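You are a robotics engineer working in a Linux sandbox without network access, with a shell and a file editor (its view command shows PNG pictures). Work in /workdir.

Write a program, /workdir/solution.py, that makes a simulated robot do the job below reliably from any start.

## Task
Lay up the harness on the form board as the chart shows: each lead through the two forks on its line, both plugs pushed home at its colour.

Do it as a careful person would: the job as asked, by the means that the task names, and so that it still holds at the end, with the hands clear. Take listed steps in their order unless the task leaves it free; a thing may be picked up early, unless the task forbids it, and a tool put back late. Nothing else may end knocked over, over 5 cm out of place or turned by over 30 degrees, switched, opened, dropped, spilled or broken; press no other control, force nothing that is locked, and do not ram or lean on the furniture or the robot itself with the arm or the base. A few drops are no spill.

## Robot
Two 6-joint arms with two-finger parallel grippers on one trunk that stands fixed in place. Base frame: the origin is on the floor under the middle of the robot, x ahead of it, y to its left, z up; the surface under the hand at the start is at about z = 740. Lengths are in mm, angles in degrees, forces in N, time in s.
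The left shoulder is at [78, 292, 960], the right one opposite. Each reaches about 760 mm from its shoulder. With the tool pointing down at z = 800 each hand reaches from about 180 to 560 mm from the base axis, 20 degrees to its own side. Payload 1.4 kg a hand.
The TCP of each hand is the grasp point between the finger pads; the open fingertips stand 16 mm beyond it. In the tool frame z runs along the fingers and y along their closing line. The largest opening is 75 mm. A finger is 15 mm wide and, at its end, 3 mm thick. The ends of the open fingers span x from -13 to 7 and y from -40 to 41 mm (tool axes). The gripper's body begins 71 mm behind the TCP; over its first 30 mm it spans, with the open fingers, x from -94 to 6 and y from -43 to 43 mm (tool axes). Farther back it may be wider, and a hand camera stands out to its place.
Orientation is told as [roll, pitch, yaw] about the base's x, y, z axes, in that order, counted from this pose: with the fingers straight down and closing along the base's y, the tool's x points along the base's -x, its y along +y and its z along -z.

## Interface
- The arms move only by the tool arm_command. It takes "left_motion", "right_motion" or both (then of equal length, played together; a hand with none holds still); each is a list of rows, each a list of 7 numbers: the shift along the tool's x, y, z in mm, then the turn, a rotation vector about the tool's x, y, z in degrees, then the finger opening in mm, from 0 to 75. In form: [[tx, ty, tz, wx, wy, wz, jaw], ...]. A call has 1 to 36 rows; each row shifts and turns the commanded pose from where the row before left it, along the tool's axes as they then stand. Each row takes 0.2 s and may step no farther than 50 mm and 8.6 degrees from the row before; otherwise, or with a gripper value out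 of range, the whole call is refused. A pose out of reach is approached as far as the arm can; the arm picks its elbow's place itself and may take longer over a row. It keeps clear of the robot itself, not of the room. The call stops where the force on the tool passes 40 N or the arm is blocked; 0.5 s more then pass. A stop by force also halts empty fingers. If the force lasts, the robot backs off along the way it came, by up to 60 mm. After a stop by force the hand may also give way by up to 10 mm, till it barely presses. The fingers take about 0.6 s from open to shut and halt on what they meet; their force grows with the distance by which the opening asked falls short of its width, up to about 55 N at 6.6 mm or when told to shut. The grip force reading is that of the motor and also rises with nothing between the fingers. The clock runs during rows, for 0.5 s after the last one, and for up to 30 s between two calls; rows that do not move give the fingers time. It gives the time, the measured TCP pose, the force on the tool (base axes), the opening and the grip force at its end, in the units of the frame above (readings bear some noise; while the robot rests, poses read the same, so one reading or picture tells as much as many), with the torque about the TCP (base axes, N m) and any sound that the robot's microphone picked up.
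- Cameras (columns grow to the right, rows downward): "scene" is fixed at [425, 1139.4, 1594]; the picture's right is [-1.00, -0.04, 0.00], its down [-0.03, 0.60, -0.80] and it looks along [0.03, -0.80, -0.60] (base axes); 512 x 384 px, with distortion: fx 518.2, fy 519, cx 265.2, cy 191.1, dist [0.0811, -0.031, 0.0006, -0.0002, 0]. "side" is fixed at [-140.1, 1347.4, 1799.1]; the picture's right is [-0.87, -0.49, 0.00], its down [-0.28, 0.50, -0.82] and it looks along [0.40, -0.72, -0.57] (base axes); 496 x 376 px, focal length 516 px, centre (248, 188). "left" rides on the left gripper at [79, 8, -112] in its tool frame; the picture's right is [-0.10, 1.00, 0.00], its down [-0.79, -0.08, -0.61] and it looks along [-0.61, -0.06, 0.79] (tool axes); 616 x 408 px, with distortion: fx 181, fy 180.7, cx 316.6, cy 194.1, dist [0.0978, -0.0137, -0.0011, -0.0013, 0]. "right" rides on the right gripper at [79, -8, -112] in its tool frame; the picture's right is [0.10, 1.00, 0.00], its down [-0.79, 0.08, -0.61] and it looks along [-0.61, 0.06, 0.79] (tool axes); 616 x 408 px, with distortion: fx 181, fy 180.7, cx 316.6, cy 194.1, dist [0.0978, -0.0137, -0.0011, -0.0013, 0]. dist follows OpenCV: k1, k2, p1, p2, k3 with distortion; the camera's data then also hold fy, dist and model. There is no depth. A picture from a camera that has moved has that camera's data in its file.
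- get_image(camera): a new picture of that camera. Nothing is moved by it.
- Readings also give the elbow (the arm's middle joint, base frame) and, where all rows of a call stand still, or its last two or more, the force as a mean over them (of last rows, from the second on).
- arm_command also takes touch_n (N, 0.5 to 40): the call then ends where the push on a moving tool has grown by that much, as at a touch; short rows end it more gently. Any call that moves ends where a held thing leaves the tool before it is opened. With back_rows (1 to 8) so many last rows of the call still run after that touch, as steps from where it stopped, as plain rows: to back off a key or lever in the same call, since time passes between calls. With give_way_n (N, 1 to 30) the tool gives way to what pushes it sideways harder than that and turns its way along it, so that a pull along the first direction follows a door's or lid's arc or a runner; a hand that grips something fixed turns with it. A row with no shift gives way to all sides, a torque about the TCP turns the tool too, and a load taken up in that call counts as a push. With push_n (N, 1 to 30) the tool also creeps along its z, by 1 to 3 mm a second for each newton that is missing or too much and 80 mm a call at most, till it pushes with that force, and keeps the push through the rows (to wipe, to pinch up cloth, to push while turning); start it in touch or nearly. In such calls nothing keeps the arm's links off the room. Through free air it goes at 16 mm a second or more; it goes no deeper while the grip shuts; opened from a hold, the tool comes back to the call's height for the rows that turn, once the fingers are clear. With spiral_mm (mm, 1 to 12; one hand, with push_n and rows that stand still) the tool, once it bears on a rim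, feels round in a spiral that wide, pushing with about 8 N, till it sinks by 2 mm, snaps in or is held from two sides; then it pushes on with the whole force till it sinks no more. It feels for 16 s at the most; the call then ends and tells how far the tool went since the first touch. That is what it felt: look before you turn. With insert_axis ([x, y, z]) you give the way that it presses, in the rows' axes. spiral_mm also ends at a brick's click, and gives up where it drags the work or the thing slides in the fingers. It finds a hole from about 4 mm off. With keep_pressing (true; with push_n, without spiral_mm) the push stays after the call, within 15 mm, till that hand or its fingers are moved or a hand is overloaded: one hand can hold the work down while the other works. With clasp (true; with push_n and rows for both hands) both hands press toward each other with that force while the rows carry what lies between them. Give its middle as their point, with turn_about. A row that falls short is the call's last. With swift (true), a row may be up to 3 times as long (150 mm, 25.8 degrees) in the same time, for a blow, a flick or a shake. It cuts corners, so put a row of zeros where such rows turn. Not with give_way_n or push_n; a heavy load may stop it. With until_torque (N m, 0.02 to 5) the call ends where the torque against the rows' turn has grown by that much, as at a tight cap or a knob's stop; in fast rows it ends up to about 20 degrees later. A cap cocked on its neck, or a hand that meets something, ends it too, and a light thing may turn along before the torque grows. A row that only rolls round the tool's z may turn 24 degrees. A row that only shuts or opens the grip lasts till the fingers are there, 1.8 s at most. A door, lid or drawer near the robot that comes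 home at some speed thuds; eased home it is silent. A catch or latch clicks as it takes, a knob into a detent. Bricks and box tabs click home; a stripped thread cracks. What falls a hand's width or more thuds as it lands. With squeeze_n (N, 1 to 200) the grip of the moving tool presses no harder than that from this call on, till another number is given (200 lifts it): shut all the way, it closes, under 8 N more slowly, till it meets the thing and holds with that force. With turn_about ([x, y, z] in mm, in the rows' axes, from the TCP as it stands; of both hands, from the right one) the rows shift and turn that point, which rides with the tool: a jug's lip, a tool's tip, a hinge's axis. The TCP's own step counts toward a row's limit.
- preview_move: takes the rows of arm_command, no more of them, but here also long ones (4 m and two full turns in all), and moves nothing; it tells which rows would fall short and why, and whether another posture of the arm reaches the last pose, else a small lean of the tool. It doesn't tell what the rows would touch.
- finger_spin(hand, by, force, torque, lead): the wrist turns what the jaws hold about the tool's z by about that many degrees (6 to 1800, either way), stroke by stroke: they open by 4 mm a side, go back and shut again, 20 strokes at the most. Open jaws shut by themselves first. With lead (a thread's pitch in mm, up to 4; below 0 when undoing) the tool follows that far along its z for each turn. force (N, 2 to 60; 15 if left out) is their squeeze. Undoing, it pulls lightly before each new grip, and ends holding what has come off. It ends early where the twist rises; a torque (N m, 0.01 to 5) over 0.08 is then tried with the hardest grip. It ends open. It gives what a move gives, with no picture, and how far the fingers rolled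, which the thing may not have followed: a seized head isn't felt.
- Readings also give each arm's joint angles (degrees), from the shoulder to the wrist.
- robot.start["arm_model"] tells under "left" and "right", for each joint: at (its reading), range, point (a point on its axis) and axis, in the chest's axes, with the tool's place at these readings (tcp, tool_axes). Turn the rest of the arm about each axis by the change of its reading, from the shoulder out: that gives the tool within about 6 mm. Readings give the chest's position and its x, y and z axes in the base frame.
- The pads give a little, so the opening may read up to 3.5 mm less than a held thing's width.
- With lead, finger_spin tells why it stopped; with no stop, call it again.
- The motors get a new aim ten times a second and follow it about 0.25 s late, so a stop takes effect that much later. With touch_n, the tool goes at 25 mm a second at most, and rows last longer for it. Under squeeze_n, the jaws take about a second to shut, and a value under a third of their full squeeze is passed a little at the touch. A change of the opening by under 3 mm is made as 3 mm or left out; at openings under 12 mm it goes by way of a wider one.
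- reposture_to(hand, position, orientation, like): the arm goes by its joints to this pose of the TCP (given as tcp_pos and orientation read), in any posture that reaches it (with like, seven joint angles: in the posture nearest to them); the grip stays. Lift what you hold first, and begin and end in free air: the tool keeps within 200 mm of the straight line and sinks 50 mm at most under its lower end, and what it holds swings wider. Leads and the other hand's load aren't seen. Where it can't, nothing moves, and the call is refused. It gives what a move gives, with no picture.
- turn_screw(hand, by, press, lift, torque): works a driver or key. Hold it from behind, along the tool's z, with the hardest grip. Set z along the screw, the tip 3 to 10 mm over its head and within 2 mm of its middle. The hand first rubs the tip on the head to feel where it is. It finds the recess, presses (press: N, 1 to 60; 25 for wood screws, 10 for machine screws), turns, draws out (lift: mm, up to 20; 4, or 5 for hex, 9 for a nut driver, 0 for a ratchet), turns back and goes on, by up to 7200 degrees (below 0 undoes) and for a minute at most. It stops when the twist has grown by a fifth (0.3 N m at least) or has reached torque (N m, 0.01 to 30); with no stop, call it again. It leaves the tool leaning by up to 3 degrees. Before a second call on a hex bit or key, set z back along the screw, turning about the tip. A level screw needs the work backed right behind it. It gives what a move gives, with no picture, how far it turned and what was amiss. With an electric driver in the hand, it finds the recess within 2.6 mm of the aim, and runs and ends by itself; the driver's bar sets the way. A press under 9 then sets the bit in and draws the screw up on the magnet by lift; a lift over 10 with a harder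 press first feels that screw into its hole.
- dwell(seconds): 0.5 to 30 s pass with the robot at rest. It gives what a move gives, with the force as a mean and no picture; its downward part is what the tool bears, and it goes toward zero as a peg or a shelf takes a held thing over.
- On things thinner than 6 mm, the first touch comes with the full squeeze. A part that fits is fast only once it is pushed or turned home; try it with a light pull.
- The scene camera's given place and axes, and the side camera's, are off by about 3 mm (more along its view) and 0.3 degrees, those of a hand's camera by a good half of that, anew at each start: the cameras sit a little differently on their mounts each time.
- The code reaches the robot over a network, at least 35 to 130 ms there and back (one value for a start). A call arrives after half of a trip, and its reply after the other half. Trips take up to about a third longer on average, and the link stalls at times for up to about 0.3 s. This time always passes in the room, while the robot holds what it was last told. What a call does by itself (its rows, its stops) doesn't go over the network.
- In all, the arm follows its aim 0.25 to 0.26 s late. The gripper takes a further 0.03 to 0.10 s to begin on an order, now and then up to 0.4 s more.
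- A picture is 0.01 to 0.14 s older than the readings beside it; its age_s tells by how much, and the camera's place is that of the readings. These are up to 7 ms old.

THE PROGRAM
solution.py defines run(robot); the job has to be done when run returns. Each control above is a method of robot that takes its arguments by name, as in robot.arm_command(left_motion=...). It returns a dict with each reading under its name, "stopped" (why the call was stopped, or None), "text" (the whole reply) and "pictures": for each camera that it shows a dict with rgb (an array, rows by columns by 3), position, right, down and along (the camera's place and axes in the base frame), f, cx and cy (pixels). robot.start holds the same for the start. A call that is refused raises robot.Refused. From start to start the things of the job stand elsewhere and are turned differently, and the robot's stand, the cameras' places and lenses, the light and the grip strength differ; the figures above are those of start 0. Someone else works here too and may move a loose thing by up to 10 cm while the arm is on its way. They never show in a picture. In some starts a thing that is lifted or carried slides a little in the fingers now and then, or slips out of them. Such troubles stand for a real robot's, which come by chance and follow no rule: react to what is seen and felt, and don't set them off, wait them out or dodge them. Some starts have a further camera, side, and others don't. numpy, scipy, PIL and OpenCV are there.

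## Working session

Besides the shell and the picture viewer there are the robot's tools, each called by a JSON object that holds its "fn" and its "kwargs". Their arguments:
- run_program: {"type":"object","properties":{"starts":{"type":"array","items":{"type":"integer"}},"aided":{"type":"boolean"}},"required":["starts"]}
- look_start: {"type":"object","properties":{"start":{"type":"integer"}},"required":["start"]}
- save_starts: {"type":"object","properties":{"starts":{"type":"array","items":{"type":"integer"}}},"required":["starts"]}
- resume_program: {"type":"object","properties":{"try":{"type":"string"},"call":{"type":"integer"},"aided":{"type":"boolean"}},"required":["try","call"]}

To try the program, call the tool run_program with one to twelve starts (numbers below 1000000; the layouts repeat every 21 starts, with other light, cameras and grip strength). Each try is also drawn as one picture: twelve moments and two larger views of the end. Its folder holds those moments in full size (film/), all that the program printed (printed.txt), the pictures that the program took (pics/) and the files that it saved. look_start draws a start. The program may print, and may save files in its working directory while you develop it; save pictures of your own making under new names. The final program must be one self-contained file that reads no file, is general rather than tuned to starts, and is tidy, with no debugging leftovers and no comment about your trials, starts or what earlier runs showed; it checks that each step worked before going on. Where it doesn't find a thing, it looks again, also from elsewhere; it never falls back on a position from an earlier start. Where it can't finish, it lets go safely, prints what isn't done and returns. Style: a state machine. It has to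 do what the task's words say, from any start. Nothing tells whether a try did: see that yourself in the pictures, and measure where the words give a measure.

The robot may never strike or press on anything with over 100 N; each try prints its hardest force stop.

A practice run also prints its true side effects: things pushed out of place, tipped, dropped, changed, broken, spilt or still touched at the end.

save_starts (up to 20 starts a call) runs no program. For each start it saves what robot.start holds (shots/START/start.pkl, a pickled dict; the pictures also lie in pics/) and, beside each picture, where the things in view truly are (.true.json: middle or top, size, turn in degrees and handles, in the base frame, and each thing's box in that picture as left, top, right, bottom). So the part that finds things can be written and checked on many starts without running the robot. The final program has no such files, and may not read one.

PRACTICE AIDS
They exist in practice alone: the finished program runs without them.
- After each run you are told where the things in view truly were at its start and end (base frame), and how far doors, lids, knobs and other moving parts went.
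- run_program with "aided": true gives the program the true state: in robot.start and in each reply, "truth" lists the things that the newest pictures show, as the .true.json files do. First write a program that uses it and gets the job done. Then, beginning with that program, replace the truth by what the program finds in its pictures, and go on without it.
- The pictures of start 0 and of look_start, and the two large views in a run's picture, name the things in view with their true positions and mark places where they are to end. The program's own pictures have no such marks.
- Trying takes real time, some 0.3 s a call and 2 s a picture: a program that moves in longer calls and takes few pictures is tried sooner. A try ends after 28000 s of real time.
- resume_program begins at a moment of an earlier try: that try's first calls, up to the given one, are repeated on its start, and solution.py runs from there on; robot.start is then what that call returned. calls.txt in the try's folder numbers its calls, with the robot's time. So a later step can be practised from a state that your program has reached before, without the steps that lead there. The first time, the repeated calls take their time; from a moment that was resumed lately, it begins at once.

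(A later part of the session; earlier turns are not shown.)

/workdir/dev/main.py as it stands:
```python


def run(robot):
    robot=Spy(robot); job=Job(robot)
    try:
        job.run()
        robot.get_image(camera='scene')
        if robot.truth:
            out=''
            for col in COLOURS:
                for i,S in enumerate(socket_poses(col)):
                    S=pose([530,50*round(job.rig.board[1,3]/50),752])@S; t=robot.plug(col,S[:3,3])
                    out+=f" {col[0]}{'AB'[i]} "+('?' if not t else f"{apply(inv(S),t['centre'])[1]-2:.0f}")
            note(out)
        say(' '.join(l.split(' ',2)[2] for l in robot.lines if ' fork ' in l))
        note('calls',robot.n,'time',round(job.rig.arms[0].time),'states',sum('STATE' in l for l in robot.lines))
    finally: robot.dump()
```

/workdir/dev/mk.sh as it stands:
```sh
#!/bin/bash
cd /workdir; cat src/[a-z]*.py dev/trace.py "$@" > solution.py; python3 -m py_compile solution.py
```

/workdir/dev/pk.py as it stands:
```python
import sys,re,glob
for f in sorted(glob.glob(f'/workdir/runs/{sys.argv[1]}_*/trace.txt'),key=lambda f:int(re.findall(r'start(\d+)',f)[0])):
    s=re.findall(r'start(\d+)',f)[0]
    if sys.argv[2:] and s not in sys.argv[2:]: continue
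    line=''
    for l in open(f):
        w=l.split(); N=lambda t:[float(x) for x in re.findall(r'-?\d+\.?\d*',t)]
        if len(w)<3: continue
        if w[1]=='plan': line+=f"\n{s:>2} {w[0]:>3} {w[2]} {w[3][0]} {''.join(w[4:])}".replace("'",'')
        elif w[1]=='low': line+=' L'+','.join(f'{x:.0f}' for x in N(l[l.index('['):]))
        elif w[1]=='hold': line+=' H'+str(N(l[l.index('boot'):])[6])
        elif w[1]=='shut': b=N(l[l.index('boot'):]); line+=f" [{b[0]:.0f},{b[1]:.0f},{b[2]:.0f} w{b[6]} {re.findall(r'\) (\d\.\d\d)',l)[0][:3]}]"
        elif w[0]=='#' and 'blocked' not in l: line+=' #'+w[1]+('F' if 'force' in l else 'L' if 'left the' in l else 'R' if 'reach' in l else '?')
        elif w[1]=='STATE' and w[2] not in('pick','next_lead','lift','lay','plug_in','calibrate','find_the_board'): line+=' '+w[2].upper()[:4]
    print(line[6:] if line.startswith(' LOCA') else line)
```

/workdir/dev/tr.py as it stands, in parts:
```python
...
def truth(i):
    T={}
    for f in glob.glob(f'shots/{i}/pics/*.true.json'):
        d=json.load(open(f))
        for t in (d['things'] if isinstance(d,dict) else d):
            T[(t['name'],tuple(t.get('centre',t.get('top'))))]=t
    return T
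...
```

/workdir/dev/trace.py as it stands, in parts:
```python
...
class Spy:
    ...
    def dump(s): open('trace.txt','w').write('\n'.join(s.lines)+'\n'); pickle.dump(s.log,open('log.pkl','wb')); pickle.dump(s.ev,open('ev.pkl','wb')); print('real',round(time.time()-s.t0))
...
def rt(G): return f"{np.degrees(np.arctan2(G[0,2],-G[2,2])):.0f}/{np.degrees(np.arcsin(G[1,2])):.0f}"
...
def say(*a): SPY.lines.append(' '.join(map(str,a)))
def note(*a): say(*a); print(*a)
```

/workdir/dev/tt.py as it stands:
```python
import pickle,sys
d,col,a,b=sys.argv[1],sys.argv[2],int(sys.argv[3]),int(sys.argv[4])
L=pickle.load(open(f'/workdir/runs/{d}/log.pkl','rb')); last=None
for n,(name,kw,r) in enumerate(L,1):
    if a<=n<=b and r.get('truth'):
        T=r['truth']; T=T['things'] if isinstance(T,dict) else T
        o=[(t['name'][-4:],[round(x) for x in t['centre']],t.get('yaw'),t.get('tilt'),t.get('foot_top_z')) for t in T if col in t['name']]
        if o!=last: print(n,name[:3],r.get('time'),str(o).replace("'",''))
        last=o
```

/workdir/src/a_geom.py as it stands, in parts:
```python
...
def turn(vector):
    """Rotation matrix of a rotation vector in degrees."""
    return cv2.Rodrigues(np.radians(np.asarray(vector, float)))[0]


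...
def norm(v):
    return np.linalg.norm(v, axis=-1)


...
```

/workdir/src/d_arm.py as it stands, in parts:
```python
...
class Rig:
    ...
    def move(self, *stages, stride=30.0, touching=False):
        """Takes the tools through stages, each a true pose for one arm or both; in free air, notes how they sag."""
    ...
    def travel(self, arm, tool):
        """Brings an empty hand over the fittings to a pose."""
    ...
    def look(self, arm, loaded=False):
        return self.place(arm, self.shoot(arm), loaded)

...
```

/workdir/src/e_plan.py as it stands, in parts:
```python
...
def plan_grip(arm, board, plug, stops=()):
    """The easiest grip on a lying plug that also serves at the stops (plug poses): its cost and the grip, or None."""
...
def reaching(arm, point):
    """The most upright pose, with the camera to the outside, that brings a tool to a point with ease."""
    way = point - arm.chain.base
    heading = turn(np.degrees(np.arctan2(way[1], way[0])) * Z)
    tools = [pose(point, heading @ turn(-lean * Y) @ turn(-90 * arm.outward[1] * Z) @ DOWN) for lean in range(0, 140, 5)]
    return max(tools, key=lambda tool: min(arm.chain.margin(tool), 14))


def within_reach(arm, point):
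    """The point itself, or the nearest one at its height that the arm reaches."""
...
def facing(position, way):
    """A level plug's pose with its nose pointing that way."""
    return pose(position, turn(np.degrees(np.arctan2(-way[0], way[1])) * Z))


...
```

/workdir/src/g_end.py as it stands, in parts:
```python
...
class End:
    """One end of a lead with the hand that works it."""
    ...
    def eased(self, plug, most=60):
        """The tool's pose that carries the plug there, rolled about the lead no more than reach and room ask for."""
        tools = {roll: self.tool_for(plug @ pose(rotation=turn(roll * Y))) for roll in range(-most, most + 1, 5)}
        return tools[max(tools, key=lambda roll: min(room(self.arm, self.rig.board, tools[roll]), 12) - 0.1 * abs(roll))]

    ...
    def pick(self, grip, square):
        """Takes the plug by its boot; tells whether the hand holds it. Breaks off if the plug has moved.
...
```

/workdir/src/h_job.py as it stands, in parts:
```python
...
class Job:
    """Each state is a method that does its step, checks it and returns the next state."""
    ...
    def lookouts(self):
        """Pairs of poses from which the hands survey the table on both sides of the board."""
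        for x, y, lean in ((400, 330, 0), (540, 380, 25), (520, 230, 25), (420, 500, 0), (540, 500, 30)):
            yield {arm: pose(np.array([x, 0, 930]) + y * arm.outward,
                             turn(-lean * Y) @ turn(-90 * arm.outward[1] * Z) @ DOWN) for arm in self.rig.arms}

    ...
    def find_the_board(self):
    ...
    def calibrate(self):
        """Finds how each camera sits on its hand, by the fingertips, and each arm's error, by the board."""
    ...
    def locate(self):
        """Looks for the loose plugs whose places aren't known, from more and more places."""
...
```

```bash
cd /workdir; cat > dev/chartx.py <<'E'


def things(robot,name):
    T=(robot.truth['things'] if isinstance(robot.truth,dict) else robot.truth) or []
    return [t for t in T if name in t['name']]
def status(robot,job,tag,arm):
    job.rig.look(arm); c=things(robot,'chart'); P=things(robot,job.colour+' plug')
    note(robot.n,tag,[(t['centre'],t['yaw'],t['tilt']) for t in c],[t['centre'] for t in P])
    return c[0] if c else None
def prepare(robot):
    job=Job(robot); rig=job.rig
    job.find_the_board(); job.calibrate(); rig.move(next(job.lookouts()))
    robot.get_image(camera='scene')
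    eleven=max(t['centre'][0] for t in things(robot,'blue plug'))>700
    chart=dict(centre=[854,-58,830],yaw=-78) if eleven else dict(centre=[895,72,830],yaw=-106)
    job.colour='blue' if eleven else 'yellow'
    job.ends=[End(rig,job.colour,i) for i in (0,1)]
    near,far=job.ends if eleven else job.ends[::-1]
    f=turn(chart['yaw']*Z)@X; f=f*np.sign(f@near.arm.outward); n=np.cross(Z,f); n*=-np.sign(n[0])
    corner=np.array(chart['centre'])+210*f+71*n; corner[2]=743
    job.locate()
    return job,rig,chart,near,far,f,n,corner
def grab(job,end):
    for _ in range(4):
        plan=plan_grip(end.arm,job.rig.board,end.lying); say('plan',plan and rt(plan[1]))
        if not plan: return False
        if end.pick(plan[1],False): return True
        if end.lying is None: job.locate()
E
cat > dev/e25.py <<'E'
def run(robot):
    robot=Spy(robot)
    try:
        job,rig,chart,near,far,f,n,corner=prepare(robot)
        if not grab(job,near): return
        note('corner',corner,'f',f,'w',near.arm.width)
        rig.travel(far.arm,reaching(far.arm,within_reach(far.arm,corner-190*f+70*n+130*Z)))
        status(robot,job,'held',far.arm)
        p0=near.plug; d=0
        for step in (15,15,20,30,40,60,80,80,80,80):
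            d+=step
            ok=rig.move({near.arm:near.eased(facing(p0[:3,3]+d*f+(6+0.05*d)*Z,f))},stride=6)
            c=status(robot,job,f'{d} {ok} F{near.arm.force} w{near.arm.width}',far.arm)
            if c and norm(np.array(c['centre'])-chart['centre'])>60: break
    finally: robot.dump()
E
bash dev/mk.sh dev/chartx.py dev/e25.py
```

```text
(no output)
```

{"fn": "run_program", "kwargs": {"starts": [11,14], "aided": true}}

```text
start 11: the program ran to its end; ended at 39 s after 33 calls; force stops 0; side effects: fm blue a is still touched; fm blue is still touched; picture: runs/035_start11/film.png
truly, at the start (base frame, mm): red lead middle [384.0, 182.0, 743.0]; red plug middle [415.0, 425.0, 747.0], turned -7.0 degrees; red plug middle [353.0, -62.0, 747.0], turned 173.0 degrees; blue lead middle [750.0, -56.0, 743.0]; blue plug middle [773.0, 244.0, 747.0], turned 12.0 degrees; blue plug middle [729.0, -361.0, 747.0], turned 175.0 degrees; yellow lead middle [678.0, 117.0, 743.0]; yellow plug middle [667.0, 414.0, 747.0], turned 2.0 degrees; yellow plug middle [688.0, -180.0, 747.0], turned -178.0 degrees; green lead middle [403.0, -213.0, 743.0]; green plug middle [383.0, 21.0, 747.0], turned 5.0 degrees; green plug middle [423.0, -448.0, 747.0], turned -175.0 degrees
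truly, at the end (base frame, mm): red lead middle [384.0, 182.0, 743.0]; red plug middle [415.0, 425.0, 747.0], turned -7.0 degrees; red plug middle [353.0, -62.0, 747.0], turned 173.0 degrees; blue lead middle [751.0, 25.0, 744.0]; blue plug middle [769.0, 323.0, 750.0], turned 14.0 degrees; blue plug middle [728.0, -278.0, 747.0], turned -180.0 degrees; yellow lead middle [678.0, 117.0, 743.0]; yellow plug middle [667.0, 414.0, 747.0], turned 2.0 degrees; yellow plug middle [688.0, -180.0, 747.0], turned -178.0 degrees; green lead middle [403.0, -213.0, 743.0]; green plug middle [383.0, 21.0, 747.0], turned 5.0 degrees; green plug middle [423.0, -448.0, 747.0], turned -175.0 degrees; lay-up chart middle [860.0, 2.0, 830.0], turned -84.0 degrees; parts bin middle [875.0, 560.0, 790.0], turned -92.0 degrees; tape roll middle [940.0, -430.0, 749.0], turned -90.0 degrees
corner [740.9 132.6 743. ] f [-0.2  1.  -0. ] w 5.3
25 held [([854.0, -58.0, 830.0], -78.0, 0)] [[785.0, 245.0, 748.0], [729.0, -361.0, 747.0]]
27 15 True F[-0.1 -0.5  0. ] w5.3 [([857.0, -47.0, 830.0], -79.0, 0)] [[783.0, 254.0, 749.0], [730.0, -346.0, 747.0]]
29 30 True F[ 2.4 -2.2 -0.8] w5.0 [([858.0, -39.0, 830.0], -80.0, 0)] [[779.0, 266.0, 749.0], [730.0, -334.0, 747.0]]
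31 50 True F[-0.1 -0.9 -0.2] w5.0 [([860.0, -23.0, 830.0], -82.0, 0)] [[775.0, 289.0, 749.0], [729.0, -311.0, 747.0]]
33 80 True F[ 1.8 -0.3 -1. ] w5.0 [([860.0, 2.0, 830.0], -84.0, 0)] [[769.0, 323.0, 750.0], [728.0, -278.0, 747.0]]
real 100

start 14: the program ran to its end; ended at 62 s after 62 calls; force stops 0; side effects: fm yellow b is still touched; fm yellow is still touched; picture: runs/035_start14/film.png
truly, at the start (base frame, mm): red lead middle [375.0, 175.0, 743.0]; red plug middle [388.0, 419.0, 747.0], turned -3.0 degrees; red plug middle [362.0, -70.0, 747.0], turned 177.0 degrees; blue lead middle [659.0, -89.0, 743.0]; blue plug middle [666.0, 218.0, 747.0], turned -1.0 degrees; blue plug middle [652.0, -397.0, 747.0], turned 179.0 degrees; yellow lead middle [777.0, 43.0, 743.0]; yellow plug middle [788.0, 338.0, 747.0], turned -2.0 degrees; yellow plug middle [768.0, -250.0, 748.0], turned 166.0 degrees; green lead middle [387.0, -238.0, 743.0]; green plug middle [386.0, -3.0, 747.0], turned 0.0 degrees; green plug middle [389.0, -473.0, 747.0], turned -180.0 degrees
truly, at the end (base frame, mm): red lead middle [375.0, 175.0, 743.0]; red plug middle [388.0, 419.0, 747.0], turned -3.0 degrees; red plug middle [362.0, -70.0, 747.0], turned 177.0 degrees; blue lead middle [659.0, -89.0, 743.0]; blue plug middle [666.0, 218.0, 747.0], turned -1.0 degrees; blue plug middle [652.0, -397.0, 747.0], turned 179.0 degrees; yellow lead middle [770.0, -38.0, 743.0]; yellow plug middle [780.0, 256.0, 747.0], turned -6.0 degrees; yellow plug middle [761.0, -326.0, 750.0], turned 161.0 degrees; green lead middle [387.0, -238.0, 743.0]; green plug middle [386.0, -3.0, 747.0], turned 0.0 degrees; green plug middle [389.0, -473.0, 747.0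], turned -180.0 degrees; lay-up chart middle [889.0, 3.0, 830.0], turned -100.0 degrees; tape roll middle [940.0, -430.0, 749.0], turned -90.0 degrees; wire coil middle [890.0, -575.0, 753.0], turned -39.0 degrees
corner [ 768.9 -110.3  743. ] f [-0.3 -1.   0. ] w 6.3
54 held [([895.0, 72.0, 830.0], -106.0, 0)] [[788.0, 337.0, 747.0], [780.0, -253.0, 748.0]]
56 15 True F[-0.3  0.7  0.5] w6.1 [([898.0, 54.0, 830.0], -103.0, 0)] [[788.0, 320.0, 747.0], [782.0, -264.0, 750.0]]
58 30 True F[ 2.6  1.8 -1. ] w6.1 [([897.0, 49.0, 830.0], -103.0, 0)] [[787.0, 315.0, 747.0], [779.0, -269.0, 750.0]]
60 50 True F[ 3.2  1.7 -0.9] w6.1 [([895.0, 31.0, 830.0], -101.0, 0)] [[784.0, 291.0, 747.0], [772.0, -292.0, 750.0]]
62 80 True F[ 2.6  0.3 -0.7] w6.3 [([889.0, 3.0, 830.0], -100.0, 0)] [[780.0, 256.0, 747.0], [761.0, -326.0, 750.0]]
real 150
```

```bash
cd /workdir; bash dev/mk.sh dev/main.py
```

```text
(no output)
```

{"fn": "run_program", "kwargs": {"starts": [4,6,7,8,13,15,16,17,19], "aided": true}}

```text
start 4: the program ran to its end; ended at 698 s after 469 calls; force stops 1, the hardest at 40 N; side effects: none; picture: runs/036_start4/film.png
truly, at the start (base frame, mm): red lead middle [358.0, 186.0, 743.0]; red plug middle [367.0, 431.0, 747.0], turned -2.0 degrees; red plug middle [349.0, -59.0, 747.0], turned 178.0 degrees; blue lead middle [738.0, -118.0, 743.0]; blue plug middle [743.0, 185.0, 747.0], turned 8.0 degrees; blue plug middle [730.0, -423.0, 747.0], turned -178.0 degrees; yellow lead middle [731.0, 8.0, 744.0]; yellow plug middle [684.0, 299.0, 747.0], turned 8.0 degrees; yellow plug middle [763.0, -282.0, 747.0], turned 171.0 degrees; green lead middle [401.0, -250.0, 743.0]; green plug middle [397.0, -15.0, 747.0], turned 1.0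 degrees; green plug middle [404.0, -485.0, 747.0], turned -179.0 degrees
truly, at the end (base frame, mm): red lead middle [544.0, -5.0, 760.0]; red plug middle [552.0, 208.0, 772.0], turned 0.0 degrees; red plug middle [608.0, -208.0, 773.0], turned -179.0 degrees; blue lead middle [543.0, -44.0, 764.0]; blue plug middle [464.0, 208.0, 772.0], turned 0.0 degrees; blue plug middle [558.0, -318.0, 773.0], turned -180.0 degrees; yellow lead middle [513.0, -33.0, 765.0]; yellow plug middle [596.0, 208.0, 772.0], turned 0.0 degrees; yellow plug middle [504.0, -298.0, 772.0], turned 180.0 degrees; green lead middle [503.0, -10.0, 763.0]; green plug middle [508.0, 207.0, 772.0], turned 1.0 degrees; green plug middle [452.0, -188.0, 773.0], turned -179.0 degrees
 rA 0 rB -0 gA -1 gB -0 bA 0 bB -0 yA 0 yB -0
calls 469 time 697 states 63
real 1530

start 6: the program ran to its end; ended at 663 s after 469 calls; force stops 1, the hardest at 40 N; side effects: none; picture: runs/036_start6/film.png
truly, at the start (base frame, mm): red lead middle [355.0, 114.0, 743.0]; red plug middle [351.0, 359.0, 747.0], turned 1.0 degrees; red plug middle [359.0, -131.0, 747.0], turned -179.0 degrees; blue lead middle [703.0, -48.0, 743.0]; blue plug middle [729.0, 258.0, 747.0], turned -5.0 degrees; blue plug middle [678.0, -354.0, 747.0], turned 175.0 degrees; yellow lead middle [745.0, 137.0, 743.0]; yellow plug middle [740.0, 434.0, 747.0], turned 1.0 degrees; yellow plug middle [749.0, -160.0, 747.0], turned -179.0 degrees; green lead middle [387.0, -196.0, 743.0]; green plug middle [395.0, 39.0, 747.0], turned -2.0 degrees; green plug middle [380.0, -431.0, 747.0], turned 178.0 degrees
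truly, at the end (base frame, mm): red lead middle [544.0, 45.0, 760.0]; red plug middle [552.0, 258.0, 772.0], turned 0.0 degrees; red plug middle [608.0, -158.0, 772.0], turned -180.0 degrees; blue lead middle [531.0, -5.0, 762.0]; blue plug middle [464.0, 258.0, 772.0], turned 0.0 degrees; blue plug middle [558.0, -268.0, 773.0], turned -180.0 degrees; yellow lead middle [503.0, 0.0, 764.0]; yellow plug middle [596.0, 258.0, 773.0], turned 0.0 degrees; yellow plug middle [504.0, -248.0, 772.0], turned -180.0 degrees; green lead middle [508.0, 51.0, 761.0]; green plug middle [508.0, 258.0, 772.0], turned 0.0 degrees; green plug middle [452.0, -138.0, 772.0], turned -180.0 degrees
 rA 0 rB -0 gA 0 gB -0 bA 0 bB -0 yA 0 yB -0
calls 469 time 662 states 65
real 1418

start 7: the program ran to its end; ended at 716 s after 572 calls; force stops 0; side effects: none; picture: runs/036_start7/film.png
truly, at the start (base frame, mm): red lead middle [383.0, 303.0, 743.0]; red plug middle [414.0, 546.0, 747.0], turned -7.0 degrees; red plug middle [352.0, 60.0, 747.0], turned 173.0 degrees; blue lead middle [747.0, -28.0, 743.0]; blue plug middle [714.0, 277.0, 747.0], turned 3.0 degrees; blue plug middle [769.0, -333.0, 747.0], turned -175.0 degrees; yellow lead middle [726.0, 192.0, 744.0]; yellow plug middle [769.0, 482.0, 747.0], turned 0.0 degrees; yellow plug middle [696.0, -94.0, 747.0], turned -165.0 degrees; green lead middle [377.0, -171.0, 743.0]; green plug middle [392.0, 64.0, 747.0], turned -4.0 degrees; green plug middle [362.0, -405.0, 747.0], turned 176.0 degrees
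truly, at the end (base frame, mm): red lead middle [542.0, 96.0, 759.0]; red plug middle [552.0, 308.0, 772.0], turned 0.0 degrees; red plug middle [607.0, -108.0, 772.0], turned -178.0 degrees; blue lead middle [547.0, 60.0, 765.0]; blue plug middle [464.0, 308.0, 772.0], turned -1.0 degrees; blue plug middle [558.0, -218.0, 773.0], turned -180.0 degrees; yellow lead middle [512.0, 41.0, 763.0]; yellow plug middle [596.0, 308.0, 772.0], turned 1.0 degrees; yellow plug middle [503.0, -197.0, 773.0], turned -178.0 degrees; green lead middle [508.0, 101.0, 762.0]; green plug middle [508.0, 308.0, 772.0], turned 0.0 degrees; green plug middle [452.0, -88.0, 772.0], turned -180.0 degrees
 rA 0 rB -0 gA 0 gB -0 bA 0 bB -0 yA 0 yB -1
calls 572 time 716 states 68
real 1687

start 8: the program ran to its end; ended at 850 s after 621 calls; force stops 0; side effects: none; picture: runs/036_start8/film.png
truly, at the start (base frame, mm): red lead middle [362.0, 79.0, 743.0]; red plug middle [354.0, 324.0, 747.0], turned 2.0 degrees; red plug middle [370.0, -166.0, 747.0], turned -178.0 degrees; blue lead middle [659.0, -195.0, 743.0]; blue plug middle [668.0, 112.0, 747.0], turned -2.0 degrees; blue plug middle [649.0, -502.0, 747.0], turned 178.0 degrees; yellow lead middle [744.0, 15.0, 743.0]; yellow plug middle [793.0, 308.0, 747.0], turned -9.0 degrees; yellow plug middle [696.0, -279.0, 747.0], turned 171.0 degrees; green lead middle [391.0, -138.0, 743.0]; green plug middle [389.0, 98.0, 747.0], turned 1.0 degrees; green plug middle [394.0, -373.0, 747.0], turned -179.0 degrees
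truly, at the end (base frame, mm): red lead middle [543.0, 45.0, 760.0]; red plug middle [552.0, 258.0, 772.0], turned -1.0 degrees; red plug middle [608.0, -158.0, 773.0], turned -180.0 degrees; blue lead middle [543.0, 6.0, 762.0]; blue plug middle [464.0, 258.0, 772.0], turned 0.0 degrees; blue plug middle [558.0, -268.0, 771.0], turned 179.0 degrees; yellow lead middle [510.0, 20.0, 764.0]; yellow plug middle [596.0, 257.0, 773.0], turned -1.0 degrees; yellow plug middle [504.0, -248.0, 772.0], turned 180.0 degrees; green lead middle [503.0, 40.0, 762.0]; green plug middle [508.0, 258.0, 772.0], turned 1.0 degrees; green plug middle [452.0, -138.0, 772.0], turned -180.0 degrees
 rA 0 rB -0 gA 0 gB -0 bA 0 bB -0 yA -1 yB -0
calls 621 time 850 states 104
real 1778

start 13: the program ran to its end; ended at 609 s after 446 calls; force stops 0; side effects: none; picture: runs/036_start13/film.png
truly, at the start (base frame, mm): red lead middle [384.0, 209.0, 743.0]; red plug middle [402.0, 454.0, 747.0], turned -4.0 degrees; red plug middle [365.0, -35.0, 747.0], turned 176.0 degrees; blue lead middle [745.0, -48.0, 743.0]; blue plug middle [758.0, 259.0, 747.0], turned -2.0 degrees; blue plug middle [732.0, -355.0, 747.0], turned 178.0 degrees; yellow lead middle [671.0, 187.0, 743.0]; yellow plug middle [618.0, 479.0, 747.0], turned 10.0 degrees; yellow plug middle [724.0, -106.0, 747.0], turned -170.0 degrees; green lead middle [404.0, -180.0, 743.0]; green plug middle [398.0, 55.0, 747.0], turned 2.0 degrees; green plug middle [411.0, -415.0, 747.0], turned -178.0 degrees
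truly, at the end (base frame, mm): red lead middle [543.0, 45.0, 760.0]; red plug middle [552.0, 257.0, 772.0], turned 1.0 degrees; red plug middle [608.0, -158.0, 772.0], turned 180.0 degrees; blue lead middle [535.0, 0.0, 762.0]; blue plug middle [464.0, 258.0, 772.0], turned 0.0 degrees; blue plug middle [558.0, -268.0, 772.0], turned -180.0 degrees; yellow lead middle [512.0, 20.0, 764.0]; yellow plug middle [596.0, 258.0, 772.0], turned 0.0 degrees; yellow plug middle [504.0, -248.0, 772.0], turned -180.0 degrees; green lead middle [509.0, 51.0, 761.0]; green plug middle [508.0, 258.0, 772.0], turned 0.0 degrees; green plug middle [452.0, -138.0, 772.0], turned -180.0 degrees
 rA -1 rB -0 gA 0 gB -0 bA 0 bB -0 yA 0 yB -0
calls 446 time 609 states 67
real 1362

start 15: the program ran to its end; ended at 620 s after 446 calls; force stops 0; side effects: none; picture: runs/036_start15/film.png
truly, at the start (base frame, mm): red lead middle [376.0, 136.0, 743.0]; red plug middle [399.0, 380.0, 747.0], turned -5.0 degrees; red plug middle [353.0, -108.0, 747.0], turned 175.0 degrees; blue lead middle [654.0, -267.0, 743.0]; blue plug middle [677.0, 39.0, 747.0], turned -4.0 degrees; blue plug middle [632.0, -574.0, 747.0], turned 176.0 degrees; yellow lead middle [720.0, 21.0, 743.0]; yellow plug middle [714.0, 318.0, 747.0], turned 1.0 degrees; yellow plug middle [725.0, -276.0, 747.0], turned -179.0 degrees; green lead middle [412.0, -276.0, 743.0]; green plug middle [397.0, -41.0, 747.0], turned 4.0 degrees; green plug middle [428.0, -511.0, 747.0], turned -176.0 degrees
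truly, at the end (base frame, mm): red lead middle [544.0, -55.0, 759.0]; red plug middle [552.0, 157.0, 771.0], turned 1.0 degrees; red plug middle [608.0, -258.0, 772.0], turned -180.0 degrees; blue lead middle [545.0, -92.0, 763.0]; blue plug middle [464.0, 158.0, 772.0], turned 1.0 degrees; blue plug middle [558.0, -368.0, 773.0], turned -179.0 degrees; yellow lead middle [512.0, -80.0, 765.0]; yellow plug middle [596.0, 157.0, 771.0], turned -1.0 degrees; yellow plug middle [504.0, -348.0, 772.0], turned 180.0 degrees; green lead middle [508.0, -49.0, 762.0]; green plug middle [507.0, 157.0, 773.0], turned -2.0 degrees; green plug middle [452.0, -238.0, 772.0], turned -180.0 degrees
 rA -1 rB -0 gA -1 gB -0 bA 0 bB -0 yA -1 yB -0
calls 446 time 620 states 61
real 1376

start 16: the program ran to its end; ended at 653 s after 462 calls; force stops 0; side effects: none; picture: runs/036_start16/film.png
truly, at the start (base frame, mm): red lead middle [374.0, 106.0, 743.0]; red plug middle [399.0, 350.0, 747.0], turned -5.0 degrees; red plug middle [355.0, -138.0, 747.0], turned 176.0 degrees; blue lead middle [702.0, -36.0, 743.0]; blue plug middle [728.0, 271.0, 747.0], turned -5.0 degrees; blue plug middle [677.0, -342.0, 747.0], turned 175.0 degrees; yellow lead middle [745.0, 142.0, 743.0]; yellow plug middle [757.0, 439.0, 747.0], turned -2.0 degrees; yellow plug middle [734.0, -155.0, 747.0], turned 178.0 degrees; green lead middle [394.0, -198.0, 743.0]; green plug middle [387.0, 37.0, 747.0], turned 0.0 degrees; green plug middle [404.0, -433.0, 747.0], turned -177.0 degrees
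truly, at the end (base frame, mm): red lead middle [544.0, 45.0, 760.0]; red plug middle [552.0, 258.0, 772.0], turned 0.0 degrees; red plug middle [608.0, -158.0, 773.0], turned -180.0 degrees; blue lead middle [547.0, 9.0, 763.0]; blue plug middle [464.0, 258.0, 772.0], turned 0.0 degrees; blue plug middle [558.0, -268.0, 773.0], turned -180.0 degrees; yellow lead middle [512.0, 20.0, 766.0]; yellow plug middle [596.0, 257.0, 773.0], turned 0.0 degrees; yellow plug middle [504.0, -248.0, 772.0], turned 180.0 degrees; green lead middle [509.0, 51.0, 762.0]; green plug middle [508.0, 258.0, 772.0], turned 1.0 degrees; green plug middle [452.0, -138.0, 772.0], turned -180.0 degrees
 rA 0 rB -0 gA 0 gB -0 bA 0 bB -0 yA -1 yB -0
calls 462 time 653 states 62
real 1414

start 17: the program ran to its end; ended at 636 s after 468 calls; force stops 0; side effects: none; picture: runs/036_start17/film.png
truly, at the start (base frame, mm): red lead middle [353.0, 167.0, 743.0]; red plug middle [357.0, 412.0, 747.0], turned -1.0 degrees; red plug middle [349.0, -78.0, 747.0], turned 179.0 degrees; blue lead middle [757.0, -38.0, 743.0]; blue plug middle [795.0, 267.0, 747.0], turned -7.0 degrees; blue plug middle [719.0, -343.0, 747.0], turned 173.0 degrees; yellow lead middle [705.0, 202.0, 743.0]; yellow plug middle [696.0, 499.0, 747.0], turned 2.0 degrees; yellow plug middle [714.0, -95.0, 747.0], turned -178.0 degrees; green lead middle [391.0, -127.0, 743.0]; green plug middle [386.0, 109.0, 747.0], turned 1.0 degrees; green plug middle [396.0, -362.0, 747.0], turned -179.0 degrees
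truly, at the end (base frame, mm): red lead middle [544.0, 95.0, 760.0]; red plug middle [552.0, 308.0, 771.0], turned 0.0 degrees; red plug middle [608.0, -108.0, 772.0], turned -180.0 degrees; blue lead middle [544.0, 57.0, 762.0]; blue plug middle [464.0, 308.0, 772.0], turned 0.0 degrees; blue plug middle [558.0, -218.0, 773.0], turned -179.0 degrees; yellow lead middle [511.0, 70.0, 764.0]; yellow plug middle [596.0, 308.0, 772.0], turned 0.0 degrees; yellow plug middle [504.0, -198.0, 772.0], turned 180.0 degrees; green lead middle [506.0, 99.0, 762.0]; green plug middle [508.0, 308.0, 772.0], turned 0.0 degrees; green plug middle [452.0, -88.0, 772.0], turned -179.0 degrees
 rA 0 rB -0 gA 0 gB -0 bA 0 bB -0 yA 0 yB -0
calls 468 time 636 states 61
real 1473

start 19: the program ran to its end; ended at 622 s after 467 calls; force stops 0; side effects: none; picture: runs/036_start19/film.png
truly, at the start (base frame, mm): red lead middle [359.0, 238.0, 743.0]; red plug middle [361.0, 483.0, 747.0], turned -1.0 degrees; red plug middle [356.0, -7.0, 747.0], turned 179.0 degrees; blue lead middle [681.0, -125.0, 743.0]; blue plug middle [649.0, 181.0, 747.0], turned 7.0 degrees; blue plug middle [705.0, -431.0, 747.0], turned -176.0 degrees; yellow lead middle [682.0, 47.0, 744.0]; yellow plug middle [669.0, 344.0, 747.0], turned 2.0 degrees; yellow plug middle [686.0, -249.0, 750.0], turned -179.0 degrees; green lead middle [388.0, -148.0, 743.0]; green plug middle [384.0, 88.0, 747.0], turned 1.0 degrees; green plug middle [392.0, -383.0, 747.0], turned -179.0 degrees
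truly, at the end (base frame, mm): red lead middle [541.0, 46.0, 759.0]; red plug middle [552.0, 258.0, 772.0], turned 0.0 degrees; red plug middle [606.0, -156.0, 772.0], turned -175.0 degrees; blue lead middle [538.0, 2.0, 764.0]; blue plug middle [464.0, 258.0, 772.0], turned 0.0 degrees; blue plug middle [558.0, -268.0, 773.0], turned -180.0 degrees; yellow lead middle [512.0, 20.0, 762.0]; yellow plug middle [596.0, 258.0, 772.0], turned 0.0 degrees; yellow plug middle [504.0, -248.0, 772.0], turned 180.0 degrees; green lead middle [503.0, 40.0, 761.0]; green plug middle [509.0, 258.0, 772.0], turned 1.0 degrees
 rA 0 rB -2 gA 0 gB -0 bA 0 bB -0 yA 0 yB -0
calls 467 time 622 states 61
real 1408
```

```bash
cd /workdir; python3 dev/pk.py 036 | cut -c1-170 | grep -v "^ SURV" | sed 's/ H[0-9.]*//g' | awk '{print}' | head -130; for s in 4 6 7 8 13 15 16 17 19; do echo $s; grep " fork " runs/036_start$s/trace.txt | cut -d' ' -f3- | tr '\n' '|'; echo; done
```

```text
 4  26 rB T (30,-20/0) L1,1,-2 [4,-0,8 w6.8 1.0]
 4  35 rA T (10,10/0) L-0,-0,-1 [2,-1,8 w7.1 1.0] RELE INSP INSP LOCA
 4 108 gB T (6,0/0) L1,-0,-1 [4,-0,6 w6.8 0.8]
 4 117 gA T (5,5/0) L-1,1,-1 [2,-1,9 w7.1 0.9] RELE INSP INSP LOCA
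 4 197 yB F (92,-55/0) L-2,-1,3 [-2,-12,15 w0.0 0.8]
 4 209 yB F (92,-55/0)
 4 211 yB F (94,-55/0) L0,-0,1 #218F [-2,-10,10 w0.0 0.6]
 4 222 yB F (100,-60/0)
 4 225 yB F None
 4 225 yA F (37,30/0) L-2,-0,-2 [8,-1,12 w5.0 0.9]OIS LOCA
 4 251 yB T (0,0/0) L4,1,-2 [3,0,8 w6.8 0.9]
 4 260 yA T (20,20/0) L-0,-0,-0 [3,-0,9 w6.8 1.0] RELE INSP INSP LOCA
 4 325 bB F (55,-40/0) L0,-1,-1 [3,-0,11 w7.1 0.9]
 4 334 bA F (89,45/-10) L2,-2,3 [2,-1,14 w6.8 0.9] SET_
 4 357 bB T (7,-5/0) L-0,0,0 [3,0,7 w6.8 0.9]
 4 365 bA T (0,0/0) L1,-0,-0 [2,0,9 w7.1 1.0] RELE INSP INSP INSP INSP INSP INSP FINI
 6  25 rB T (35,-25/0) L1,0,-1 [4,0,10 w6.8 0.8]
 6  34 rA T (10,10/0) L-0,-0,-0 [2,-0,8 w7.2 1.0] RELE INSP INSP LOCA
 6 112 gB T (0,0/0) L0,-0,-1 [4,0,6 w7.2 0.8]
 6 121 gA T (0,0/0) L-1,2,-1 [2,-0,8 w7.2 0.9] RELE INSP INSP LOCA
 6 186 bB F (30,-30/0) L1,0,-2 [3,0,10 w7.2 0.9]
 6 196 bA F (57,40/0) L2,-1,3 [2,-1,15 w7.2 0.9] SET_
 6 219 bB T (10,-10/0) L0,1,0 [3,0,8 w7.2 1.0]
 6 227 bA T (0,0/0)
 6 229 bA T (0,0/0) L0,0,1 [2,0,8 w7.2 1.0] RELE INSP INSP LOCA
 6 299 yB F (92,-55/0) L-0,1,0 [0,-4,21 w0.0 0.9]
 6 312 yB F (93,-55/0) L-0,-1,1 [-4,-3,13 w0.0 0.7]
 6 323 yB F (104,-60/0)
 6 326 yB F (120,-60/-10) L0,-0,3 [2,0,18 w0.0 0.8]
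 6 337 yB F None
 6 337 yA F (60,40/0) L2,-1,6 [4,0,11 w7.2 0.9]OIS LOCA
 6 365 yB T (0,0/0)
 6 368 yB T (0,0/0) L1,1,-1 [3,-0,7 w7.2 0.9]
 6 379 yA T (20,20/0) L-2,-1,-3 #386F [4,-0,9 w6.8 1.0] RELE INSP INSP INSP INSP INSP INSP FINI
 7  29 rB T (42,-30/0) L-0,-1,0 [5,0,10 w6.5 0.9]
 7  40 rA F (70,-35/10) L-0,0,1 [2,-0,13 w6.8 0.9] SET_
 7  62 rA T (5,5/0)
 7  65 rA T (5,5/0) L-0,1,0 [2,-1,9 w7.0 0.9] RELE INSP INSP LOCA
 7 144 gB T (5,-5/0) L-0,-0,-0 [4,0,8 w6.8 0.8]
 7 155 gA T (0,0/0) L-1,0,1 [1,-0,8 w7.0 0.9] RELE INSP INSP LOCA
 7 240 yB F (57,-40/0) L-0,1,0 [4,0,13 w6.8 0.9]
 7 251 yA F NoneOIS LOCA
 7 270 yB T (0,0/0) L1,0,-0 [4,-0,6 w6.8 0.9]
 7 280 yA T (15,15/0) L-0,0,-1 [3,-0,10 w6.8 0.9] RELE INSP INSP LOCA
 7 383 bB F (70,-45/0) L-0,-0,0 [4,-1,18 w0.0 0.9]
 7 395 bB F (70,-45/0) L-2,-1,2 [2,-1,12 w0.0 0.0]
 7 406 bB F (80,-50/0)
 7 409 bB F (103,-60/0) L-0,-0,1 [6,-8,14 w0.0 0.5]
 7 421 bB F (103,-60/0)
 7 421 bA F (53,-35/0)
 7 424 bB F (103,-60/0)
 7 424 bA F (59,40/0) L-0,-1,1 [7,-1,13 w5.0 0.9]OIS LOCA
 7 454 bB T (10,-10/0) L-0,1,-1 [3,0,8 w6.8 0.9]
 7 466 bA T (0,0/0) L0,0,0 [3,-0,6 w6.8 0.9] RELE INSP INSP INSP INSP INSP INSP FINI
 8  25 rB T (44,-25/-10) L2,1,-1 [4,1,12 w6.3 0.9]
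 8  34 rA T (10,10/0) L0,-0,0 [2,-0,9 w7.3 1.0] SET_
 8  54 rB T (44,-25/-10) L-0,0,-0 [4,1,12 w6.8 0.9] RELE INSP INSP LOCA
 8 129 gB T (0,0/0) L1,-1,-0 [4,0,6 w7.0 0.8]
 8 139 gA T (0,0/0) L-1,1,-1 [2,-0,8 w7.2 0.9] RELE INSP INSP LOCA
 8 206 bB T (48,-20/10) L-1,2,2 [4,0,11 w7.0 0.9]
 8 217 bA F (54,40/0) L0,-1,2 [2,-1,12 w7.2 0.9] SET_
 8 238 bA T (0,0/0)
 8 240 bA T (0,0/0) L1,1,0 [2,-0,8 w7.0 0.9] RELE INSP INSP LOCA
 8 328 yB F (54,-35/0) L0,0,-2 [6,1,12 w5.7 0.9]
 8 340 yA F (91,55/0) L0,-2,-1 [3,9,9 w0.0 0.5]
 8 353 yA F (91,55/0) LOCA
 8 358 yA F NoneOIS #360L TAKE LOCA
 8 370 yB F None
 8 370 yA F None
 8 373 yB F None
 8 373 yA F (105,60/0)
 8 379 yB F None
 8 379 yA F (114,65/0)
 8 383 yB F None
 8 383 yA F (114,65/0)
 8 385 yB F None
 8 385 yA F None
 8 387 yB F None
 8 387 yA F (114,65/0)
 8 393 yB F None
 8 393 yA F (114,65/0)
 8 397 yB F None
 8 397 yA F (114,65/0)
 8 399 yB F None
 8 399 yA F None
 8 401 yB F None
 8 401 yA F (114,65/0)
 8 407 yB F None
 8 407 yA F (114,65/0)
 8 411 yB F None
 8 411 yA F (114,65/0)
 8 413 yB F None
 8 413 yA F None
 8 415 yB F None
 8 415 yA F (114,65/0)
 8 421 yB F None
 8 421 yA F (114,65/0)
 8 425 yB F None
 8 425 yA F (114,65/0)
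 8 427 yB F None
 8 427 yA F None
 8 429 yB F None
 8 429 yA F (114,65/0)
 8 435 yB F None
 8 435 yA F (105,60/0)
 8 439 yB F None
 8 439 yA F (114,65/0)
 8 441 yB F None
 8 441 yA F None
 8 443 yB F None
 8 443 yA F (114,65/0)
 8 449 yB F None
 8 449 yA F (114,65/0)
 8 453 yB F None
 8 453 yA F (114,65/0)
 8 455 yB F None
 8 455 yA F None
 8 457 yB F None
 8 457 yA F (114,65/0)
 8 463 yB F None
 8 463 yA F (105,60/0)
 8 467 yB F None
 8 467 yA F (114,65/0)
 8 469 yB F None
 8 469 yA F None GIVE INSP INSP INSP LOCA
 8 490 yB F (46,-35/0) L0,0,-2 [6,0,10 w6.0 0.9]
 8 501 yA F (115,65/0)
 8 507 yA F (105,60/0)
 8 511 yA F (114,65/0)
 8 515 yA F (114,65/0) L6,-1,5 #522R [-6,-20,14 w0.0 0.7]
4
 r 0.70@-4,2 0.40@-8,50| r 1.00@-6,2 0.68@-12,2| g 0.76@-8,16 0.44@-12,4| g 0.82@6,2 0.55@12,8| y 0.80@2,2 0.47@-26,70| y 1.00@-10,2 0.99@-12,2| b 0.72@-2,8 0.40@44,76| b 1.00@10,6 0.94@12,4|
6
 r 0.70@-4,2 0.40@-6,46| r 1.00@-6,2 0.70@-12,2| g 0.65@6,12 0.42@6,78| g 0.99@4,12 0.60@12,6| b 0.80@-6,4 0.46@-12,2| b 1.00@8,6 0.83@12,4| y 0.80@6,8 0.66@12,6| y 0.98@-2,10 0.48@-6,46|
7
 r 0.73@-4,4 0.42@-12,20| r 1.00@-6,2 0.67@-12,2| g 0.69@6,8 0.50@2,74| g 0.99@4,14 0.59@12,6| y 0.80@2,24 0.66@12,2| y 1.00@0,8 0.63@4,46| b 0.75@-4,8 0.46@-12,2| b 1.00@6,10 0.91@12,4|
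8
 r 0.70@-4,2 0.44@-6,78| r 1.00@-6,2 0.68@-12,2| g 0.76@-6,12 0.41@-12,2| g 0.75@6,4 0.49@12,12| b 0.72@-2,4 0.40@48,78| b 1.00@8,8 0.93@12,2| y 0.75@4,8 0.59@12,2| y 1.00@-10,4 0.97@-12,2|
13
 r 0.70@-4,2 0.44@-8,78| r 1.00@-6,2 0.60@-12,2| g 0.67@6,4 0.50@4,66| g 0.99@2,12 0.66@-4,76| b 0.73@0,6 0.45@8,48| b 0.90@0,4 0.43@-12,18| y 0.75@4,6 0.55@12,2| y 1.00@-10,2 0.98@-12,2|
15
 r 0.70@-4,2 0.40@-12,74| r 1.00@-6,2 0.73@-12,2| g 0.69@6,4 0.44@6,66| g 1.00@6,8 0.85@12,4| b 0.73@-4,2 0.40@48,70| b 1.00@8,6 0.98@12,2| y 0.78@4,8 0.66@12,2| y 1.00@-10,8 0.98@-12,4|
16
 r 0.70@-4,2 0.40@-8,46| r 1.00@-6,2 0.70@-12,2| g 0.69@6,2 0.50@6,74| g 1.00@2,14 0.64@12,2| b 0.71@-2,4 0.40@52,74| b 1.00@8,6 0.87@12,2| y 0.78@4,8 0.62@12,2| y 1.00@-10,4 1.00@-12,6|
17
 r 0.70@-4,2 0.40@-10,48| r 1.00@-4,2 0.62@8,46| g 0.66@6,4 0.46@2,68| g 1.00@4,10 0.58@12,2| b 0.72@0,8 0.40@46,78| b 1.00@6,10 0.90@12,2| y 0.75@6,4 0.63@12,2| y 1.00@-8,8 1.00@-12,2|
19
 r 0.70@-4,2 0.40@-8,46| r 1.00@-6,4 0.68@-12,2| g 0.77@-6,12 0.44@-12,2| g 0.80@6,6 0.55@16,16| y 0.79@4,4 0.49@12,2| y 1.00@-8,4 0.96@-12,2| b 0.71@0,12 0.39@38,76| b 1.00@10,4 0.94@12,2|
```

```bash
cd /workdir; python3 dev/tt.py 036_start19 "red plug" 60 470 | cut -c1-200 | tail -32; grep -n " rB \|seated r" runs/036_start19/trace.txt | cut -c1-200 | tail -16
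```

```text
86 arm 111.8 [(plug, [552, 258, 771], 0.0, 92, [763.0, 780.0]), (plug, [612, -146, 770], -180.0, 90, [763.0, 778.0])]
88 arm 113.8 [(plug, [552, 258, 772], 0.0, 92, [763.0, 780.0]), (plug, [611, -146, 772], -180.0, 90, [764.0, 780.0])]
90 arm 118.2 [(plug, [552, 258, 772], 0.0, 91, [763.0, 780.0]), (plug, [608, -146, 765], -180.0, 92, [757.0, 774.0])]
92 arm 122.5 [(plug, [552, 258, 772], 0.0, 91, [763.0, 780.0]), (plug, [609, -146, 766], -180.0, 90, [758.0, 774.0])]
94 arm 125.8 [(plug, [552, 258, 772], 0.0, 91, [763.0, 780.0]), (plug, [609, -146, 767], 179.0, 87, [758.0, 777.0])]
96 arm 129.2 [(plug, [552, 258, 772], 0.0, 91, [763.0, 780.0]), (plug, [609, -146, 769], 179.0, 82, [757.0, 781.0])]
98 arm 132.7 [(plug, [552, 258, 772], 0.0, 91, [763.0, 780.0]), (plug, [609, -146, 770], 179.0, 79, [757.0, 782.0])]
99 get None [(plug, [552, 258, 772], 0.0, 91, [763.0, 780.0]), (plug, [609, -146, 770], 179.0, 79, [757.0, 783.0])]
100 arm 136.8 [(plug, [552, 258, 772], 0.0, 91, [763.0, 780.0]), (plug, [609, -147, 771], 178.0, 73, [756.0, 787.0])]
102 arm 139.4 [(plug, [552, 258, 772], 0.0, 91, [763.0, 780.0]), (plug, [611, -146, 776], 177.0, 73, [761.0, 792.0])]
104 arm 142.6 [(plug, [552, 258, 772], 0.0, 91, [763.0, 780.0]), (plug, [611, -122, 774], 179.0, 70, [758.0, 790.0])]
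107 arm 146.3 [(plug, [552, 258, 772], 0.0, 91, [763.0, 780.0]), (plug, [610, -139, 771], -178.0, 85, [761.0, 781.0])]
109 arm 147.7 [(plug, [552, 258, 772], 0.0, 91, [763.0, 780.0]), (plug, [604, -142, 763], -178.0, 86, [754.0, 773.0])]
111 arm 149.0 [(plug, [552, 258, 772], 0.0, 91, [763.0, 780.0]), (plug, [604, -141, 774], -178.0, 86, [765.0, 784.0])]
113 arm 150.3 [(plug, [552, 258, 772], 0.0, 91, [763.0, 780.0]), (plug, [605, -141, 769], -178.0, 86, [759.0, 778.0])]
115 arm 154.7 [(plug, [552, 258, 772], 0.0, 91, [763.0, 780.0]), (plug, [605, -148, 773], -173.0, 88, [764.0, 781.0])]
117 arm 157.8 [(plug, [552, 258, 772], 0.0, 91, [763.0, 780.0]), (plug, [607, -152, 770], -176.0, 94, [761.0, 780.0])]
118 get None [(plug, [552, 258, 772], 0.0, 91, [763.0, 780.0]), (plug, [607, -152, 770], -176.0, 95, [761.0, 780.0])]
119 arm 159.9 [(plug, [552, 258, 772], 0.0, 91, [763.0, 780.0]), (plug, [607, -154, 770], -176.0, 96, [760.0, 780.0])]
120 arm 161.4 [(plug, [552, 258, 772], 0.0, 91, [764.0, 780.0]), (plug, [607, -153, 770], -176.0, 95, [761.0, 780.0])]
122 arm 163.7 [(plug, [552, 258, 772], 0.0, 91, [764.0, 780.0]), (plug, [609, -157, 770], 177.0, 96, [760.0, 780.0])]
123 arm 165.0 [(plug, [552, 258, 772], 0.0, 91, [764.0, 780.0]), (plug, [609, -157, 771], 178.0, 94, [762.0, 780.0])]
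125 arm 166.8 [(plug, [552, 258, 772], 0.0, 91, [764.0, 780.0]), (plug, [608, -157, 771], 179.0, 93, [762.0, 780.0])]
127 arm 170.3 [(plug, [552, 258, 772], 0.0, 91, [764.0, 780.0]), (plug, [608, -157, 771], 180.0, 93, [762.0, 780.0])]
128 arm 172.3 [(plug, [552, 258, 772], 0.0, 91, [764.0, 780.0]), (plug, [605, -157, 772], -170.0, 90, [765.0, 780.0])]
129 rep 173.1 [(plug, [552, 258, 772], 0.0, 91, [764.0, 780.0]), (plug, [605, -157, 772], -170.0, 90, [764.0, 780.0])]
130 arm 174.4 [(plug, [552, 258, 772], 0.0, 91, [764.0, 780.0]), (plug, [604, -157, 772], -169.0, 91, [764.0, 780.0])]
132 rep 175.4 [(plug, [552, 258, 772], 0.0, 91, [764.0, 780.0]), (plug, [605, -156, 772], -172.0, 90, [764.0, 780.0])]
133 arm 177.2 [(plug, [552, 258, 772], 0.0, 91, [764.0, 780.0]), (plug, [606, -156, 772], -173.0, 91, [764.0, 780.0])]
183 arm 239.2 [(plug, [552, 258, 772], 0.0, 91, [764.0, 780.0]), (plug, [606, -156, 772], -174.0, 91, [764.0, 780.0])]
191 arm 254.3 [(plug, [552, 258, 772], 0.0, 90, [764.0, 780.0]), (plug, [606, -156, 772], -174.0, 91, [764.0, 780.0])]
402 arm 536.9 [(plug, [552, 258, 772], 0.0, 90, [764.0, 780.0]), (plug, [606, -156, 772], -175.0, 91, [764.0, 780.0])]
110:106 hold rB (117, 128) 0.65 boot [ 4.8 -0.7 10.1] [-17.2  -7.9   5. ] w 6.7 err [-0.8 -1.7  2. ] y-0 p4
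112:108 nose rB (112, 119) 0.80  err [ 0.  -0.6  1.5] y0 p1 TRUE [-2.8 -7.3 -3.1] p-5 [-2.9 -6.7 -1. ] -9.9 [ -1.3 -50.6   1.7] [ 4.6 -0.2  9.9] 6.7
113:110 nose rB (104, 111) 0.93  err [-0.2 -0.6  2. ] y-0 p2 TRUE [  3.2  -4.3 -10.7] p-4 [ 3.5 -3.6 -7.7] -9.9 [  4.9 -47.6  -6.4] [ 4.6 -0.1  9.9] 6.7
114:112 nose rB (116, 122) 0.86  err [ 0.6 -0.3  1.2] y0 p2 TRUE [ 3.2 -5.3  0.3] p-4 [ 2.4 -5.   2.2] -9.9 [  4.2 -48.9   4.1] [ 4.2 -0.1 10. ] 6.7
115:114 nose rB (108, 116) 0.88  err [0.7 0.2 0.7] y0 p2 TRUE [ 2.2 -5.3 -4.7] p-4 [ 1.4 -5.4 -3.3] -9.9 [  3.  -49.3  -1.4] [ 4.2 -0.2 10.1] 6.7
117:116 nose rB (115, 124) 0.98  err [ 0.6 -0.5  0.4] y-0 p0 TRUE [0.1 1.6 0.2] p-2 [-0.4  2.1  0.8] 2.1 [  4.8 -41.5   1.9] [ 5.  -0.  10.2] 6.5
119:118 nose rB (111, 117) 0.91  err [ 0.2  0.2 -0.4] y1 p-4 TRUE [-0.7  5.7  0.1] p5 [-1.4  5.4 -2.2] 5.7 [  2.7 -38.4  -2.6] [ 4.8  0.1 10.2] 6.3
121:120 push rB 28 - [-1.3  1.6  0.8]
122:121 nose rB (114, 120) 0.87  err [ 0.  -0.8  1.3] y1 p1 TRUE [-0.7  6.7  0.1] p5 [-0.9  7.4  1.7] 7.2 [  2.6 -36.2  -2.7] [ 5.3  0.2 10.3] 6.1
124:123 push rB 33 snap [-1.3  0.  -0.3]
125:124 nose rB (117, 123) 0.92  err [ 0.1 -0.8  0.4] y2 p-1 TRUE [-0.2 10.7  0.7] p4 [-1.1 11.5  0.7] 11.5 [ -1.1 -32.4  -1.7] [ 5.9  0.3 10.3] 6.1
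129:131 seated rA (197, 207) 1.00  err [0.4 0.1 0. ] y0 p-1 12.3
131:134 seated rB (137, 155) 0.85  err [-0.4 -1.  -0.2] y-5 p-0 10.8
465:449 seated rA (187, 207) 1.00  err [0.2 0.  0. ] y1 p-0 12.2
467:451 seated rB (152, 180) 0.85  err [ 0.4 -0.6 -0.1] y-3 p-0 10.4
491: rA 0 rB -2 gA 0 gB -0 bA 0 bB -0 yA 0 yB -0
```

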